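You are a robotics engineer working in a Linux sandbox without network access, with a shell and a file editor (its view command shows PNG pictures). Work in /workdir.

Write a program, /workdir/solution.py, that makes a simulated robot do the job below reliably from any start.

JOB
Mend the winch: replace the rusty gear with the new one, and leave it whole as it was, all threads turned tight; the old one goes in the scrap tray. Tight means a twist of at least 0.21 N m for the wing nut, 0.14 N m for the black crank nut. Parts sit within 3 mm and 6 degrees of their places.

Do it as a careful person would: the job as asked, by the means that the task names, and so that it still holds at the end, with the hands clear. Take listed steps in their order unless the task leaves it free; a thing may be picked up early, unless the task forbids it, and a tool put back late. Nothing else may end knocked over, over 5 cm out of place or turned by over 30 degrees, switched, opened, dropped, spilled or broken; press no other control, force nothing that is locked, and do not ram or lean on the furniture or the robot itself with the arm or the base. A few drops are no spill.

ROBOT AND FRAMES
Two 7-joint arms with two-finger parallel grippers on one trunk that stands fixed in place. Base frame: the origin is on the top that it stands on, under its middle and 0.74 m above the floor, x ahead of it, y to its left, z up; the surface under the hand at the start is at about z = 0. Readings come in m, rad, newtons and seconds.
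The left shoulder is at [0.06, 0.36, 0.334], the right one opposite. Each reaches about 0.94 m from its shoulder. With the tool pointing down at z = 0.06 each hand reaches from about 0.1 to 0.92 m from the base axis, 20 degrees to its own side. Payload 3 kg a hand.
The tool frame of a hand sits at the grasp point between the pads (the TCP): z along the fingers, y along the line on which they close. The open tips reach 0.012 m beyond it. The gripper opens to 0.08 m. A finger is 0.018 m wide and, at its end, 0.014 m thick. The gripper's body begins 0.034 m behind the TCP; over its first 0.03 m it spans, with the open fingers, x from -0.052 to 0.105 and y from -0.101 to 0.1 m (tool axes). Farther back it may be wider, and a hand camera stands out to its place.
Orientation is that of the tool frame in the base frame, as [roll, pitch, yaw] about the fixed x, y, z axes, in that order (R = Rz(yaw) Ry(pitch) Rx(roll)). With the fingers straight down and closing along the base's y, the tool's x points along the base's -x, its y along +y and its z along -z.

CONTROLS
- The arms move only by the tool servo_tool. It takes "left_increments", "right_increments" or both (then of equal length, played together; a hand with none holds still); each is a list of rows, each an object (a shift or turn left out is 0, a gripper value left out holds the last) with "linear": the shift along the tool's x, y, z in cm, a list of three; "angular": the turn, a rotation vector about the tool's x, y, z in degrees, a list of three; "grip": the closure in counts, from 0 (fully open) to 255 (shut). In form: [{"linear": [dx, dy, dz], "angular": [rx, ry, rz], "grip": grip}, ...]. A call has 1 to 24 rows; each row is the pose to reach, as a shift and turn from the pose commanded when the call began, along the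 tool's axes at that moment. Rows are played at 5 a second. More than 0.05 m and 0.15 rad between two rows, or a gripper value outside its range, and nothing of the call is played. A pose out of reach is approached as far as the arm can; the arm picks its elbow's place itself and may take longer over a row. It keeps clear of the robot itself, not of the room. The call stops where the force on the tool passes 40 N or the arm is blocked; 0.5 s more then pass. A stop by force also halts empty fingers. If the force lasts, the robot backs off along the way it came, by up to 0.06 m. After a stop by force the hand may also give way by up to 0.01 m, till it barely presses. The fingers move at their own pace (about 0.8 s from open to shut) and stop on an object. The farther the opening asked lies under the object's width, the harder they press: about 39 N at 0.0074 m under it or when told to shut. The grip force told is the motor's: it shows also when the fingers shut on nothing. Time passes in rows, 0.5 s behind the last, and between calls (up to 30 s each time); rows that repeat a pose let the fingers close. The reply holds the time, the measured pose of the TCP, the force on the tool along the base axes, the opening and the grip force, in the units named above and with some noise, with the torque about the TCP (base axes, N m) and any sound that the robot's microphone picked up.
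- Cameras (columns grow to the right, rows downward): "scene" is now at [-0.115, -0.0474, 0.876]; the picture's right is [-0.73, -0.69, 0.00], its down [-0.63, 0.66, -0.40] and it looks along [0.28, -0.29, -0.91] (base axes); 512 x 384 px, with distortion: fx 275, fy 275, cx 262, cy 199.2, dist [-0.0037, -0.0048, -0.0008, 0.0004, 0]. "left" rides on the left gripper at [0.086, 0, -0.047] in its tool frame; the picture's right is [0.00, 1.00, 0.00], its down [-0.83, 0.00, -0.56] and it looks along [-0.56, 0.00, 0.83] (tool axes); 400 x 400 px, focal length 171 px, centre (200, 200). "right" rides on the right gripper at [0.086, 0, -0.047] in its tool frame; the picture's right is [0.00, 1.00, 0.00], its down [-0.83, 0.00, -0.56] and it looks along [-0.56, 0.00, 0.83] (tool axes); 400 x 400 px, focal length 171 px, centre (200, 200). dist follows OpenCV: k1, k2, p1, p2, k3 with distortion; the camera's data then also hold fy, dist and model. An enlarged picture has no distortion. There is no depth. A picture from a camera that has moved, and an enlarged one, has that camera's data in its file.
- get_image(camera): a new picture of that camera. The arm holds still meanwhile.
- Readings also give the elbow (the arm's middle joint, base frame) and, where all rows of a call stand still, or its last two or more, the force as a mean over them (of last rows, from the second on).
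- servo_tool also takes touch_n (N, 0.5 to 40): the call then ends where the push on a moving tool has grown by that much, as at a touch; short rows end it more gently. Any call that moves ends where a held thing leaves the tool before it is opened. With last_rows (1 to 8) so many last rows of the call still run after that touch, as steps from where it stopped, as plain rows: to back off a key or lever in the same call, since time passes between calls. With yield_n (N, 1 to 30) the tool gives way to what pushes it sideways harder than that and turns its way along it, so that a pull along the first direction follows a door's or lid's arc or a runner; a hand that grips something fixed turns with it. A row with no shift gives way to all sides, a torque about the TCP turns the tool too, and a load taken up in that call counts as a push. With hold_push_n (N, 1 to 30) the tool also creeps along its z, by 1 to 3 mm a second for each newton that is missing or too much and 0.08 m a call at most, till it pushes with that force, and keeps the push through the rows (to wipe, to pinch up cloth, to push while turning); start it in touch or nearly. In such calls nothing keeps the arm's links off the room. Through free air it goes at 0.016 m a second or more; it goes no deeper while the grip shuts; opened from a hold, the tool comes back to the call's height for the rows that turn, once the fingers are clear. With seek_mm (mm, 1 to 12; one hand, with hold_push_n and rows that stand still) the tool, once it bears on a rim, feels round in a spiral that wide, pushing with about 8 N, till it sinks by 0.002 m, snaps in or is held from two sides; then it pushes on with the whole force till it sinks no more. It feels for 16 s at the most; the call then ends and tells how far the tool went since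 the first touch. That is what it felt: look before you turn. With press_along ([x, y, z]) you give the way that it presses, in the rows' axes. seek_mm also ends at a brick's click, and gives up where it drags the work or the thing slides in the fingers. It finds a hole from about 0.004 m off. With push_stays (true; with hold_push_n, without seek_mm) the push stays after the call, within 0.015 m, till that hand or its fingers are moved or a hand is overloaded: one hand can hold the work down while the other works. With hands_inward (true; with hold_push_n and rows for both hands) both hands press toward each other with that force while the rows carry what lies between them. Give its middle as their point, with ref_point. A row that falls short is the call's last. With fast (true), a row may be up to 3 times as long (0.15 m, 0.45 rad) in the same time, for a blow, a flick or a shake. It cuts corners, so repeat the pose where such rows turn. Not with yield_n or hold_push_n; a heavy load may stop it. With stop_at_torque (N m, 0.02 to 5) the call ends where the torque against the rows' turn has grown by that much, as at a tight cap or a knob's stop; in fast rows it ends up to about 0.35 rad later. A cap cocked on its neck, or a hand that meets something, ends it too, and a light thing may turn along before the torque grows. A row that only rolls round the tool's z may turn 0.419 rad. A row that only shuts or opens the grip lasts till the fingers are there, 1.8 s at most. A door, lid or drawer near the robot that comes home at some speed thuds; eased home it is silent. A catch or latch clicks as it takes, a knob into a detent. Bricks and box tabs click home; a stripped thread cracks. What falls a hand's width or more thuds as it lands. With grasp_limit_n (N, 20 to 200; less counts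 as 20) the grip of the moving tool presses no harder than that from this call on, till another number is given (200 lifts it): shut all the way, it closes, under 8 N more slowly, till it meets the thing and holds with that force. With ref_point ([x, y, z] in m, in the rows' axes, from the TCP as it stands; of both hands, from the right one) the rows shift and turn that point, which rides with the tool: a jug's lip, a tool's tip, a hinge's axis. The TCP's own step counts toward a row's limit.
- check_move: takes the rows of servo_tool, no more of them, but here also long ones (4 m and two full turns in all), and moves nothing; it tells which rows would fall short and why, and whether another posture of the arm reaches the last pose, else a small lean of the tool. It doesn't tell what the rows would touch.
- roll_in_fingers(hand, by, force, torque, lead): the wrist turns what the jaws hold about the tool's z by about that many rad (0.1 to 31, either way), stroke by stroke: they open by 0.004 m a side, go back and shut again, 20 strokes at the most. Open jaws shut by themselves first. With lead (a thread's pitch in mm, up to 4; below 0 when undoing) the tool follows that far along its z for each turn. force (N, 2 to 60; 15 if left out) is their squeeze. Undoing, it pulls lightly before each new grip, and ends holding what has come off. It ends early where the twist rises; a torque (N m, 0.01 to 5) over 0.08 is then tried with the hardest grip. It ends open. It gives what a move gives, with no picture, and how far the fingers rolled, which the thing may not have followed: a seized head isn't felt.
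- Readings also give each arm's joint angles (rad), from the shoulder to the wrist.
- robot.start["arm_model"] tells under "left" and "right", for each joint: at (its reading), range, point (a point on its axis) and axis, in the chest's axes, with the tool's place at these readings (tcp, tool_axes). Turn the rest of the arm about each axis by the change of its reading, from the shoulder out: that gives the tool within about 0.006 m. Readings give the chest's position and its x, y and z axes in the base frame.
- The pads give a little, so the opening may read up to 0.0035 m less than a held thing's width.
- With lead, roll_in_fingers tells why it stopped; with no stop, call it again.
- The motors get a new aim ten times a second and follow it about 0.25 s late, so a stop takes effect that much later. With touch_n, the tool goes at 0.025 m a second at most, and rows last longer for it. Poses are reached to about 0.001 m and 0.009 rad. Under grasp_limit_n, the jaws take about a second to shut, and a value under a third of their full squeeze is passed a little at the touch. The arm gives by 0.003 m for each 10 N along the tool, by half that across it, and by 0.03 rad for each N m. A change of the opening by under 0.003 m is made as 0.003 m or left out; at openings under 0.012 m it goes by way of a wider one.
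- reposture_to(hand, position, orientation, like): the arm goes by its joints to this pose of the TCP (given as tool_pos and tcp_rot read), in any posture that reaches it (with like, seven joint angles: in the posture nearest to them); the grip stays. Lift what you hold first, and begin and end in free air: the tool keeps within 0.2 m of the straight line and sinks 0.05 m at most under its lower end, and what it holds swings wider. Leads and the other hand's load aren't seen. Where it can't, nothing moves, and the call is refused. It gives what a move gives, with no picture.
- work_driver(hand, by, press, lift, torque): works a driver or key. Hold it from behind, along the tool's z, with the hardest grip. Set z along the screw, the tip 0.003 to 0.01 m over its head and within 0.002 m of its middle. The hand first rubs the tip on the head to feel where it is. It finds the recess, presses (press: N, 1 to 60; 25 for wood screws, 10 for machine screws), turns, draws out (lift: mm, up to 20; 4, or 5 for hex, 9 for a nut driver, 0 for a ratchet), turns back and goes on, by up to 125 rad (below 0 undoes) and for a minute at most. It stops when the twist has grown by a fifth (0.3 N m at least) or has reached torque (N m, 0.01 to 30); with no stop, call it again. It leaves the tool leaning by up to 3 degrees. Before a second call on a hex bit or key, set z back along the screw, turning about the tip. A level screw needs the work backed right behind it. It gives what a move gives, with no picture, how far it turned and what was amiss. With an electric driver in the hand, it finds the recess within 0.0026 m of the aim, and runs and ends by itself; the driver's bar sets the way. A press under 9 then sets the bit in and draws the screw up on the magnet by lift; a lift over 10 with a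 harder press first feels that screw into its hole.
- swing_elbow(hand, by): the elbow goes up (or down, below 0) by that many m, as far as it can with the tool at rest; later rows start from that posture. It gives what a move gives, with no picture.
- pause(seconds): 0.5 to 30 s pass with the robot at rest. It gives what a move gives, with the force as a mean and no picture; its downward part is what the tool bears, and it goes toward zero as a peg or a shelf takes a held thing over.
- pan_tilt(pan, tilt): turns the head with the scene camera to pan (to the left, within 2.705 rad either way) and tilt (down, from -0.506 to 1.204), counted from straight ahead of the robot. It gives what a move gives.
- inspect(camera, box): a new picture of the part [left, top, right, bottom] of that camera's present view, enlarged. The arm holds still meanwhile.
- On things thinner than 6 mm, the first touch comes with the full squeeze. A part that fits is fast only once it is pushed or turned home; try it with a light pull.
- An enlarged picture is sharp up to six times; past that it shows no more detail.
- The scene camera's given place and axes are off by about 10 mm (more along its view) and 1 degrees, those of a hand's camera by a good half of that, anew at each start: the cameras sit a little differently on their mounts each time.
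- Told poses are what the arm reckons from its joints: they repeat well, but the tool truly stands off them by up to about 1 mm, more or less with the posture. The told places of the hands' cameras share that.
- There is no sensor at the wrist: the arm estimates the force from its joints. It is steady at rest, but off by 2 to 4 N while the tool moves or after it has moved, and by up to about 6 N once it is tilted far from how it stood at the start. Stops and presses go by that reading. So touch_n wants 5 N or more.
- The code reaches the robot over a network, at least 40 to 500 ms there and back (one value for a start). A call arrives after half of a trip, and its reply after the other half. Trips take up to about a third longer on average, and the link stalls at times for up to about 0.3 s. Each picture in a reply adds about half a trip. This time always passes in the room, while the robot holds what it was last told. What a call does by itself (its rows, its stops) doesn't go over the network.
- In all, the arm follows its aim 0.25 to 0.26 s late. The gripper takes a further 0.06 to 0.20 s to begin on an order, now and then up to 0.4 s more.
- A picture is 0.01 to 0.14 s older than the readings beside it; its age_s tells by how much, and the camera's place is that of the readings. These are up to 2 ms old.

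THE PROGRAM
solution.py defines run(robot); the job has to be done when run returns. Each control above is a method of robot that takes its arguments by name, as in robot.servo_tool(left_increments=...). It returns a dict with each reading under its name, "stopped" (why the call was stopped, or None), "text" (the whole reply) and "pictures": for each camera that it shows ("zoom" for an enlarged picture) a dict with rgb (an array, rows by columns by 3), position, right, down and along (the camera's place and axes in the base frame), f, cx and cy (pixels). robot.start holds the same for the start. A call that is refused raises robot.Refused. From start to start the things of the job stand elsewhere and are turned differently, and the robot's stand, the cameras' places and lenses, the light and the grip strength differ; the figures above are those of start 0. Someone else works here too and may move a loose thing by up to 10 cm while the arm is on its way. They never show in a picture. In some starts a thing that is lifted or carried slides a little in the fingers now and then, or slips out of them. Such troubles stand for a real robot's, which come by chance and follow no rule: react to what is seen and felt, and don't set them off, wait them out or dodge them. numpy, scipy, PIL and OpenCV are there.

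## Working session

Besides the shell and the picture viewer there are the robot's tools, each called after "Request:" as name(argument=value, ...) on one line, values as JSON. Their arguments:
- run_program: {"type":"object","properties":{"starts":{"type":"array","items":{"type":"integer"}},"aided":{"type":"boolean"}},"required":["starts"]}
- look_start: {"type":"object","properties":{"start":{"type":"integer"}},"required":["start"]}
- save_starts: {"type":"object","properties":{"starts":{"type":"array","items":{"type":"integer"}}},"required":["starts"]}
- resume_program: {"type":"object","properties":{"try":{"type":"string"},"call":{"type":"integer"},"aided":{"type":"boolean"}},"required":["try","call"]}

Start 0 reads:
clock: 0.0
left_tool_pos: [0.4854, -0.0134, 0.3515]
left_tcp_rot: [3.141, 0.001, -3.141]
left_ft_force: [0.1, 0.1, 0.1]
left_wrist_torque: [-0.01, 0.01, 0.0]
left_width: 0.08
left_grasp_force: 0.1
left_joint angles: [0.644, 0.04, 0.079, 1.969, -0.003, 1.133, 0.724]
left_elbow: [0.1318, 0.298, 0.647]
right_tool_pos: [0.4526, -0.4885, 0.378]
right_tcp_rot: [3.138, 0.0, -3.142]
right_ft_force: [0.0, -0.1, -0.1]
right_wrist_torque: [0.0, 0.0, 0.0]
right_width: 0.08
right_grasp_force: 0.1
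right_joint angles: [-0.309, -0.443, -0.007, 2.405, 0.0, 1.182, -0.314]
right_elbow: [0.0011, -0.3421, 0.6549]
chest position: [-0.0001, -0.0002, 0.334]
chest axes: [[1.0, -0.0002, 0.0], [0.0002, 1.0, 0.0], [0.0, 0.0, 1.0]]
head pan, tilt: [-0.812, 1.154]
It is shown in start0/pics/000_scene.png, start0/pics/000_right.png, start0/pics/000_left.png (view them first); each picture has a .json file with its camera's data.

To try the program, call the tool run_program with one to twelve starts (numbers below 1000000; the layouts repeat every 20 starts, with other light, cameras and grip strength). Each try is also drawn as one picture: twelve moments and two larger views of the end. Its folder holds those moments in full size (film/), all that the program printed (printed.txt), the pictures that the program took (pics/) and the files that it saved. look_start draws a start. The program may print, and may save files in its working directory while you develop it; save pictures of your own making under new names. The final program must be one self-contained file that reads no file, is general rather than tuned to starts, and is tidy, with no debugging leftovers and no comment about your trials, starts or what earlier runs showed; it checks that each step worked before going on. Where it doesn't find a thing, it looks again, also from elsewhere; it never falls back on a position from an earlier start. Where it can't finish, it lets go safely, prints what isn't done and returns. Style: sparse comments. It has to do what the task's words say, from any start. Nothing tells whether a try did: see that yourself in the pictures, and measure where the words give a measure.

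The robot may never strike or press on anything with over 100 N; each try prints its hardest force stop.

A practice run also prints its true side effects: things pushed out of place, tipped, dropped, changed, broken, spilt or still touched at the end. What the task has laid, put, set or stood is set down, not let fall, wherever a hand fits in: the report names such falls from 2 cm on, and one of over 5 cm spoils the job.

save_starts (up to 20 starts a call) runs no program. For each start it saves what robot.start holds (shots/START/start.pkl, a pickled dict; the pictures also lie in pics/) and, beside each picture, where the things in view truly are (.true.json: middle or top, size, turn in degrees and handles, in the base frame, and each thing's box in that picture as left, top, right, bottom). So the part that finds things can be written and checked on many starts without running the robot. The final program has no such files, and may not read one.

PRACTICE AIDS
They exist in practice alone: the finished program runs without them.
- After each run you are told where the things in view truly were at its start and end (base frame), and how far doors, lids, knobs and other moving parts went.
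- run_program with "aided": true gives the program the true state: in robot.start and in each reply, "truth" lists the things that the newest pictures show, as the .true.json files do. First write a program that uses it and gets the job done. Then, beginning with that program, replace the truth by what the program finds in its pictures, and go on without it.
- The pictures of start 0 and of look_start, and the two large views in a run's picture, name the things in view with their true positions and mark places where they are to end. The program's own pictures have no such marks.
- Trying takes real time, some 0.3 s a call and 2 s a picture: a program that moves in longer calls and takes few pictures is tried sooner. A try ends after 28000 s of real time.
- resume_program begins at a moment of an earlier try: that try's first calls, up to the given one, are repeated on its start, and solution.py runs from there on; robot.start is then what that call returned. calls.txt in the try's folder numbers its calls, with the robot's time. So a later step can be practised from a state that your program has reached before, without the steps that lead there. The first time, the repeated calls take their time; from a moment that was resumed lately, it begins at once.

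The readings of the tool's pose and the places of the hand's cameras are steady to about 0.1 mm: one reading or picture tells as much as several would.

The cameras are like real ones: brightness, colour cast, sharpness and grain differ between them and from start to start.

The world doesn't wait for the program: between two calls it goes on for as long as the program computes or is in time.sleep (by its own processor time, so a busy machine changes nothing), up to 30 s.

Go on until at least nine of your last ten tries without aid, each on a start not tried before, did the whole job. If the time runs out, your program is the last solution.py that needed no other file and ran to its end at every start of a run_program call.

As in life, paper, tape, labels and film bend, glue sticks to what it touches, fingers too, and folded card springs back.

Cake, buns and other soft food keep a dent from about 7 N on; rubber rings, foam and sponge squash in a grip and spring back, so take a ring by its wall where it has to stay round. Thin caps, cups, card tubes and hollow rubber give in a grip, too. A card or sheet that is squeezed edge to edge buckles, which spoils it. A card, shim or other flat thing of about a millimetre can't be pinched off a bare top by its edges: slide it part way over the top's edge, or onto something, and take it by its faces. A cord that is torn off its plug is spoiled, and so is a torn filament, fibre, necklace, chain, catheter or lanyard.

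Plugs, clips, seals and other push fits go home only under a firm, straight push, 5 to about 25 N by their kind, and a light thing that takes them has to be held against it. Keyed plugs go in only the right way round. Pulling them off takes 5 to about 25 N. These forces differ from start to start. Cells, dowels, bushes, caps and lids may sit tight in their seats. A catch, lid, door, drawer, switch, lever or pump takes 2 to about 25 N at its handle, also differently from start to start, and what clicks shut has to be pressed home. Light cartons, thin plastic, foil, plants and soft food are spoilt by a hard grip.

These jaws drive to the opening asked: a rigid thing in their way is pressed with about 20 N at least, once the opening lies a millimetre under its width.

```bash
cd /workdir; ls -laR . | head -60; cat start0/pics/*.json; nproc; free -g; python3 -c "import cv2, scipy, numpy; print(cv2.__version__, scipy.__version__, numpy.__version__)"; pip list 2>/dev/null
```

```text
.:
total 16
drwxr-xr-x  4 agent agent 4096 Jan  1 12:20 .
drwxr-xr-x 22 root  root  4096 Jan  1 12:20 ..
drwxr-xr-x  2 agent agent 4096 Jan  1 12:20 pics
drwxr-xr-x  3 agent agent 4096 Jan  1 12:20 start0

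./pics:
total 8
drwxr-xr-x 2 agent agent 4096 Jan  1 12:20 .
drwxr-xr-x 4 agent agent 4096 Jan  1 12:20 ..

./start0:
total 12
drwxr-xr-x 3 agent agent 4096 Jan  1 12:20 .
drwxr-xr-x 4 agent agent 4096 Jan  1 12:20 ..
drwxr-xr-x 2 agent agent 4096 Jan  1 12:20 pics

./start0/pics:
total 748
drwxr-xr-x 2 agent agent   4096 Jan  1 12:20 .
drwxr-xr-x 3 agent agent   4096 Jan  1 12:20 ..
-rw-r--r-- 1 agent agent    197 Jan  1  1970 000_left.json
-rw-r--r-- 1 agent agent 184709 Jan  1  1970 000_left.png
-rw-r--r-- 1 agent agent    196 Jan  1  1970 000_right.json
-rw-r--r-- 1 agent agent 253465 Jan  1  1970 000_right.png
-rw-r--r-- 1 agent agent    279 Jan  1  1970 000_scene.json
-rw-r--r-- 1 agent agent 300860 Jan  1  1970 000_scene.png
{"position": [0.4003, -0.0131, 0.3987], "right": [-0.0015, 1.0, -0.0001], "down": [0.8269, 0.0013, 0.5623], "along": [0.5623, 0.0007, -0.8269], "f": 170.7, "cx": 200.0, "cy": 200.0, "age_s": 0.026}{"position": [0.3671, -0.4881, 0.4251], "right": [-0.0005, 1.0, 0.003], "down": [0.8277, -0.0014, 0.5611], "along": [0.5611, 0.0028, -0.8277], "f": 170.7, "cx": 200.0, "cy": 200.0, "age_s": 0.048}{"position": [-0.115, -0.0474, 0.876], "right": [-0.7261, -0.6876, 0.0], "down": [-0.6288, 0.6639, -0.4048], "along": [0.2784, -0.2939, -0.9144], "f": 275.0, "cx": 262.0, "cy": 199.2, "fy": 275.0, "dist": [-0.0037, -0.0048, -0.0008, 0.0004, 0], "model": "radial", "age_s": 0.049}2
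               total        used        free      shared  buff/cache   available
Mem:               3           0           3           0           0           3
Swap:              0           0           0
4.12.0 1.16.1 2.3.5
```

View /workdir/start0/pics/000_scene.png

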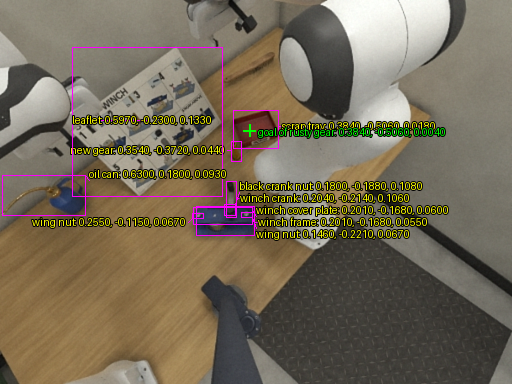

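View /workdir/start0/pics/000_right.png

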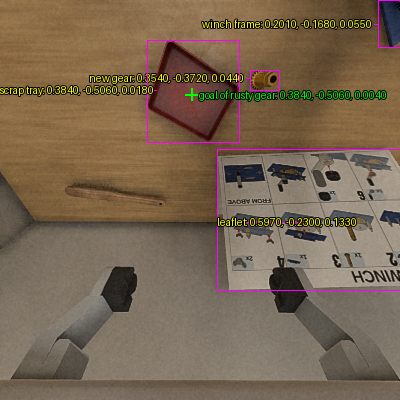

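View /workdir/start0/pics/000_left.png

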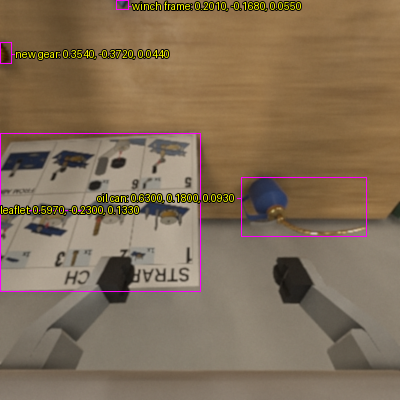

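Request:
save_starts(starts=[0,1,2,3,4,5,6,7,8,9,10,11,12,13,14,15,16,17,18,19])

```text
shots/0: start.pkl, pics/000_scene.true.json, pics/000_right.true.json, pics/000_left.true.json
shots/1: start.pkl, pics/000_scene.true.json, pics/000_right.true.json, pics/000_left.true.json
shots/2: start.pkl, pics/000_scene.true.json, pics/000_right.true.json, pics/000_left.true.json
shots/3: start.pkl, pics/000_scene.true.json, pics/000_right.true.json, pics/000_left.true.json
shots/4: start.pkl, pics/000_scene.true.json, pics/000_right.true.json, pics/000_left.true.json
shots/5: start.pkl, pics/000_scene.true.json, pics/000_right.true.json, pics/000_left.true.json
shots/6: start.pkl, pics/000_scene.true.json, pics/000_right.true.json, pics/000_left.true.json
shots/7: start.pkl, pics/000_scene.true.json, pics/000_right.true.json, pics/000_left.true.json
shots/8: start.pkl, pics/000_scene.true.json, pics/000_right.true.json, pics/000_left.true.json
shots/9: start.pkl, pics/000_scene.true.json, pics/000_right.true.json, pics/000_left.true.json
shots/10: start.pkl, pics/000_scene.true.json, pics/000_right.true.json, pics/000_left.true.json
shots/11: start.pkl, pics/000_scene.true.json, pics/000_right.true.json, pics/000_left.true.json
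shots/12: start.pkl, pics/000_scene.true.json, pics/000_right.true.json, pics/000_left.true.json
shots/13: start.pkl, pics/000_scene.true.json, pics/000_right.true.json, pics/000_left.true.json
shots/14: start.pkl, pics/000_scene.true.json, pics/000_right.true.json, pics/000_left.true.json
shots/15: start.pkl, pics/000_scene.true.json, pics/000_right.true.json, pics/000_left.true.json
shots/16: start.pkl, pics/000_scene.true.json, pics/000_right.true.json, pics/000_left.true.json
shots/17: start.pkl, pics/000_scene.true.json, pics/000_right.true.json, pics/000_left.true.json
shots/18: start.pkl, pics/000_scene.true.json, pics/000_right.true.json, pics/000_left.true.json
shots/19: start.pkl, pics/000_scene.true.json, pics/000_right.true.json, pics/000_left.true.json
```

Request:
look_start(start=1)

```text
clock: 0.0
left_tool_pos: [0.481, -0.0646, 0.3709]
left_tcp_rot: [-3.141, 0.0, -3.141]
left_ft_force: [0.0, -0.2, 0.4]
left_wrist_torque: [0.01, -0.01, 0.02]
left_width: 0.0801
left_grasp_force: 0.0
left_joint angles: [0.75, 0.126, 0.04, 1.808, -0.005, 1.208, 0.794]
left_elbow: [0.1469, 0.2752, 0.6371]
right_tool_pos: [0.3633, -0.4033, 0.3322]
right_tcp_rot: [3.141, 0.002, -3.14]
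right_ft_force: [0.1, 0.1, 0.0]
right_wrist_torque: [-0.01, 0.0, 0.0]
right_width: 0.0801
right_grasp_force: 0.1
right_joint angles: [-0.127, -0.792, -0.012, 2.768, -0.01, 1.164, -0.134]
right_elbow: [-0.106, -0.3401, 0.6151]
chest position: [-0.0001, 0.0, 0.3339]
chest axes: [[1.0, 0.0, 0.0], [0.0, 1.0, 0.0], [0.0, 0.0, 1.0]]
head pan, tilt: [-0.613, 1.105]
pictures: runs/002_start1/pics/000_scene.png, runs/002_start1/pics/000_right.png, runs/002_start1/pics/000_left.png
```

```bash
cd /workdir; ls shots/0 shots/0/pics; cat shots/0/pics/000_scene.true.json; echo; python3 -c "
import pickle
d=pickle.load(open('shots/0/start.pkl','rb'))
for k,v in d.items():
    if k=='pictures':
        for c,p in v.items(): print(c,{a:(b if a!='rgb' else b.shape) for a,b in p.items()})
    else: print(k,':',v)
"
```

```text
shots/0:
pics
start.pkl

shots/0/pics:
000_left.json
000_left.png
000_left.true.json
000_right.json
000_right.png
000_right.true.json
000_scene.json
000_scene.png
000_scene.true.json
{"time_s": 0.0, "things": [{"name": "winch frame", "centre": [0.201, -0.168, 0.055], "size": [0.19, 0.1, 0.11], "yaw": -136.0, "tilt": 0, "foot_top_z": [0.0, 0.11], "box": [196, 206, 254, 235]}, {"name": "new gear", "centre": [0.354, -0.372, 0.044], "size": [0.03, 0.03, 0.087], "yaw": -142.0, "tilt": 0, "foot_top_z": [0.0, 0.087], "box": [231, 141, 241, 161]}, {"name": "winch cover plate", "centre": [0.201, -0.168, 0.06], "size": [0.184, 0.052, 0.012], "yaw": -136.0, "tilt": 0, "foot_top_z": [0.054, 0.066], "box": [193, 207, 252, 224]}, {"name": "winch crank", "centre": [0.204, -0.214, 0.106], "size": [0.029, 0.102, 0.048], "yaw": -136.0, "tilt": 2, "foot_top_z": [0.08, 0.132], "box": [226, 181, 236, 217]}, {"name": "wing nut", "centre": [0.255, -0.115, 0.067], "size": [0.033, 0.015, 0.019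], "yaw": -136.0, "tilt": 0, "foot_top_z": [0.058, 0.077], "box": [192, 213, 203, 218]}, {"name": "wing nut", "centre": [0.146, -0.221, 0.067], "size": [0.033, 0.015, 0.019], "yaw": -136.0, "tilt": 0, "foot_top_z": [0.058, 0.077], "box": [241, 212, 252, 217]}, {"name": "black crank nut", "centre": [0.18, -0.188, 0.108], "size": [0.03, 0.03, 0.016], "yaw": -136.0, "tilt": 0, "foot_top_z": [0.1, 0.116], "box": [224, 204, 235, 215]}, {"name": "winch scrap", "top": [0.384, -0.506, 0.004], "size": [0.144, 0.114], "yaw": -118.0}, {"name": "leaflet", "centre": [0.597, -0.23, 0.133], "size": [0.42, 0.193, 0.265], "yaw": -87.0, "tilt": 0, "foot_top_z": [0.0, 0.265], "box": [72, 47, 222, 196]}, {"name": "scrap tray", "centre": [0.384, -0.506, 0.018], "size": [0.15, 0.12, 0.035], "yaw": -118.0, "tilt": 0, "foot_top_z": [0.0, 0.035], "box": [233, 110, 278, 148]}, {"name": "oil can", "centre": [0.63, 0.18, 0.093], "size": [0.186, 0.078, 0.186], "yaw": -75.0, "tilt": 0, "foot_top_z": [0.0, 0.186], "handles": [[0.654, 0.092, 0.06]], "box": [2, 175, 85, 215]}]}
stopped : None
text : clock: 0.0
left_tool_pos: [0.4854, -0.0134, 0.3515]
left_tcp_rot: [3.141, 0.001, -3.141]
left_ft_force: [0.1, 0.1, 0.1]
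left_wrist_torque: [-0.01, 0.01, 0.0]
left_width: 0.08
left_grasp_force: 0.1
left_joint angles: [0.644, 0.04, 0.079, 1.969, -0.003, 1.133, 0.724]
left_elbow: [0.1318, 0.298, 0.647]
right_tool_pos: [0.4526, -0.4885, 0.378]
right_tcp_rot: [3.138, 0.0, -3.142]
right_ft_force: [0.0, -0.1, -0.1]
right_wrist_torque: [0.0, 0.0, 0.0]
right_width: 0.08
right_grasp_force: 0.1
right_joint angles: [-0.309, -0.443, -0.007, 2.405, 0.0, 1.182, -0.314]
right_elbow: [0.0011, -0.3421, 0.6549]
chest position: [-0.0001, -0.0002, 0.334]
chest axes: [[1.0, -0.0002, 0.0], [0.0002, 1.0, 0.0], [0.0, 0.0, 1.0]]
head pan, tilt: [-0.812, 1.154]
clock : 0.0
left_tool_pos : [0.4854, -0.0134, 0.3515]
left_tcp_rot : [3.141, 0.001, -3.141]
left_ft_force : [0.1, 0.1, 0.1]
left_wrist_torque : [-0.01, 0.01, 0.0]
left_width : 0.08
left_grasp_force : 0.1
left_joint angles : [0.644, 0.04, 0.079, 1.969, -0.003, 1.133, 0.724]
left_elbow : [0.1318, 0.298, 0.647]
right_tool_pos : [0.4526, -0.4885, 0.378]
right_tcp_rot : [3.138, 0.0, -3.142]
right_ft_force : [0.0, -0.1, -0.1]
right_wrist_torque : [0.0, 0.0, 0.0]
right_width : 0.08
right_grasp_force : 0.1
right_joint angles : [-0.309, -0.443, -0.007, 2.405, 0.0, 1.182, -0.314]
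right_elbow : [0.0011, -0.3421, 0.6549]
chest position : [-0.0001, -0.0002, 0.334]
chest axes : [[1.0, -0.0002, 0.0], [0.0002, 1.0, 0.0], [0.0, 0.0, 1.0]]
head pan, tilt : [-0.812, 1.154]
scene {'position': array([-0.115 , -0.0474,  0.876 ]), 'right': array([-0.7261, -0.6876,  0.    ]), 'down': array([-0.6288,  0.6639, -0.4048]), 'along': array([ 0.2784, -0.2939, -0.9144]), 'f': 275.0, 'cx': 262.0, 'cy': 199.2, 'fy': 275.0, 'dist': array([-0.0037, -0.0048, -0.0008,  0.0004,  0.    ]), 'model': 'radial', 'age_s': 0.049, 'rgb': (384, 512, 3)}
right {'position': array([ 0.3671, -0.4881,  0.4251]), 'right': array([-5.e-04,  1.e+00,  3.e-03]), 'down': array([ 0.8277, -0.0014,  0.5611]), 'along': array([ 0.5611,  0.0028, -0.8277]), 'f': 170.7, 'cx': 200.0, 'cy': 200.0, 'age_s': 0.048, 'rgb': (400, 400, 3)}
left {'position': array([ 0.4003, -0.0131,  0.3987]), 'right': array([-1.5e-03,  1.0e+00, -1.0e-04]), 'down': array([0.8269, 0.0013, 0.5623]), 'along': array([ 5.623e-01,  7.000e-04, -8.269e-01]), 'f': 170.7, 'cx': 200.0, 'cy': 200.0, 'age_s': 0.026, 'rgb': (400, 400, 3)}
arm_model : {'left': {'at': [0.64315, 0.03962, 0.07837, 1.96925, -0.00367, 1.13202, 0.72396], 'range': [[-2.86234, 2.86234], [-1.72788, 1.72788], [-2.86234, 2.86234], [0.10472, 3.03687], [-2.86234, 2.86234], [-0.57596, 3.12414], [-3.64774, 2.07694]], 'point': [[0.06, 0.36, 0.0], [0.06, 0.36, 0.0], [0.07, 0.3525, 0.3158], [0.1319, 0.298, 0.3125], [0.4191, 0.045, 0.2244], [0.4191, 0.045, 0.2244], [0.4852, -0.0132, 0.1175]], 'axis': [[0.0, 0.0, -1.0], [0.5997, 0.8002, 0.0], [-0.0317, 0.0237, -0.9992], [0.6605, 0.7508, -0.0031], [-0.6791, 0.5992, 0.424], [0.6617, 0.7498, 0.0003], [-0.0009, 0.0004, 1.0]], 'slides': [False, False, False, False, False, False, False], 'tcp': [0.4853, -0.0133, 0.0175], 'tool_axes':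 [[-1.0, -0.0009, -0.0009], [-0.0009, 1.0, -0.0004], [0.0009, -0.0004, -1.0]]}, 'right': {'at': [-0.30927, -0.44401, -0.00646, 2.40506, -0.00035, 1.18211, -0.31433], 'range': [[-2.86234, 2.86234], [-1.72788, 1.72788], [-2.86234, 2.86234], [0.10472, 3.03687], [-2.86234, 2.86234], [-0.57596, 3.12414], [-3.64774, 2.07694]], 'point': [[0.06, -0.36, 0.0], [0.06, -0.36, 0.0], [-0.0693, -0.3187, 0.2854], [0.0015, -0.3419, 0.3208], [0.369, -0.4614, 0.251], [0.369, -0.4614, 0.251], [0.4526, -0.4884, 0.1439]], 'axis': [[0.0, 0.0, 1.0], [0.3043, 0.9526, 0.0], [-0.4092, 0.1307, 0.903], [0.3098, 0.9508, 0.0027], [0.8796, -0.2855, -0.3804], [0.3096, 0.9509, 0.0024], [-0.0007, 0.0027, -1.0]], 'slides': [False, False, False, False, False, False, False], 'tcp': [0.4526, -0.4881, 0.0439], 'tool_axes': [[-1.0, 0.0004, 0.0008], [0.0004, 1.0, 0.0027], [-0.0007, 0.0027, -1.0]]}}
```

```bash
cd /workdir; python3 -c "
from PIL import Image
for k in range(0,20,4):
    im=Image.new('RGB',(2048,1536))
    for i in range(4):
        im.paste(Image.open(f'shots/{k+i}/pics/000_scene.png').resize((1024,768),Image.LANCZOS),((i%2)*1024,(i//2)*768))
    im.save(f'/tmp/m{k}.png')
im=Image.new('RGB',(512*4,384*5))
for i in range(20):
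    im.paste(Image.open(f'shots/{i}/pics/000_scene.png'),((i%4)*512,(i//4)*384))
im.save('/tmp/all.png')
"
```

```text
(no output)
```

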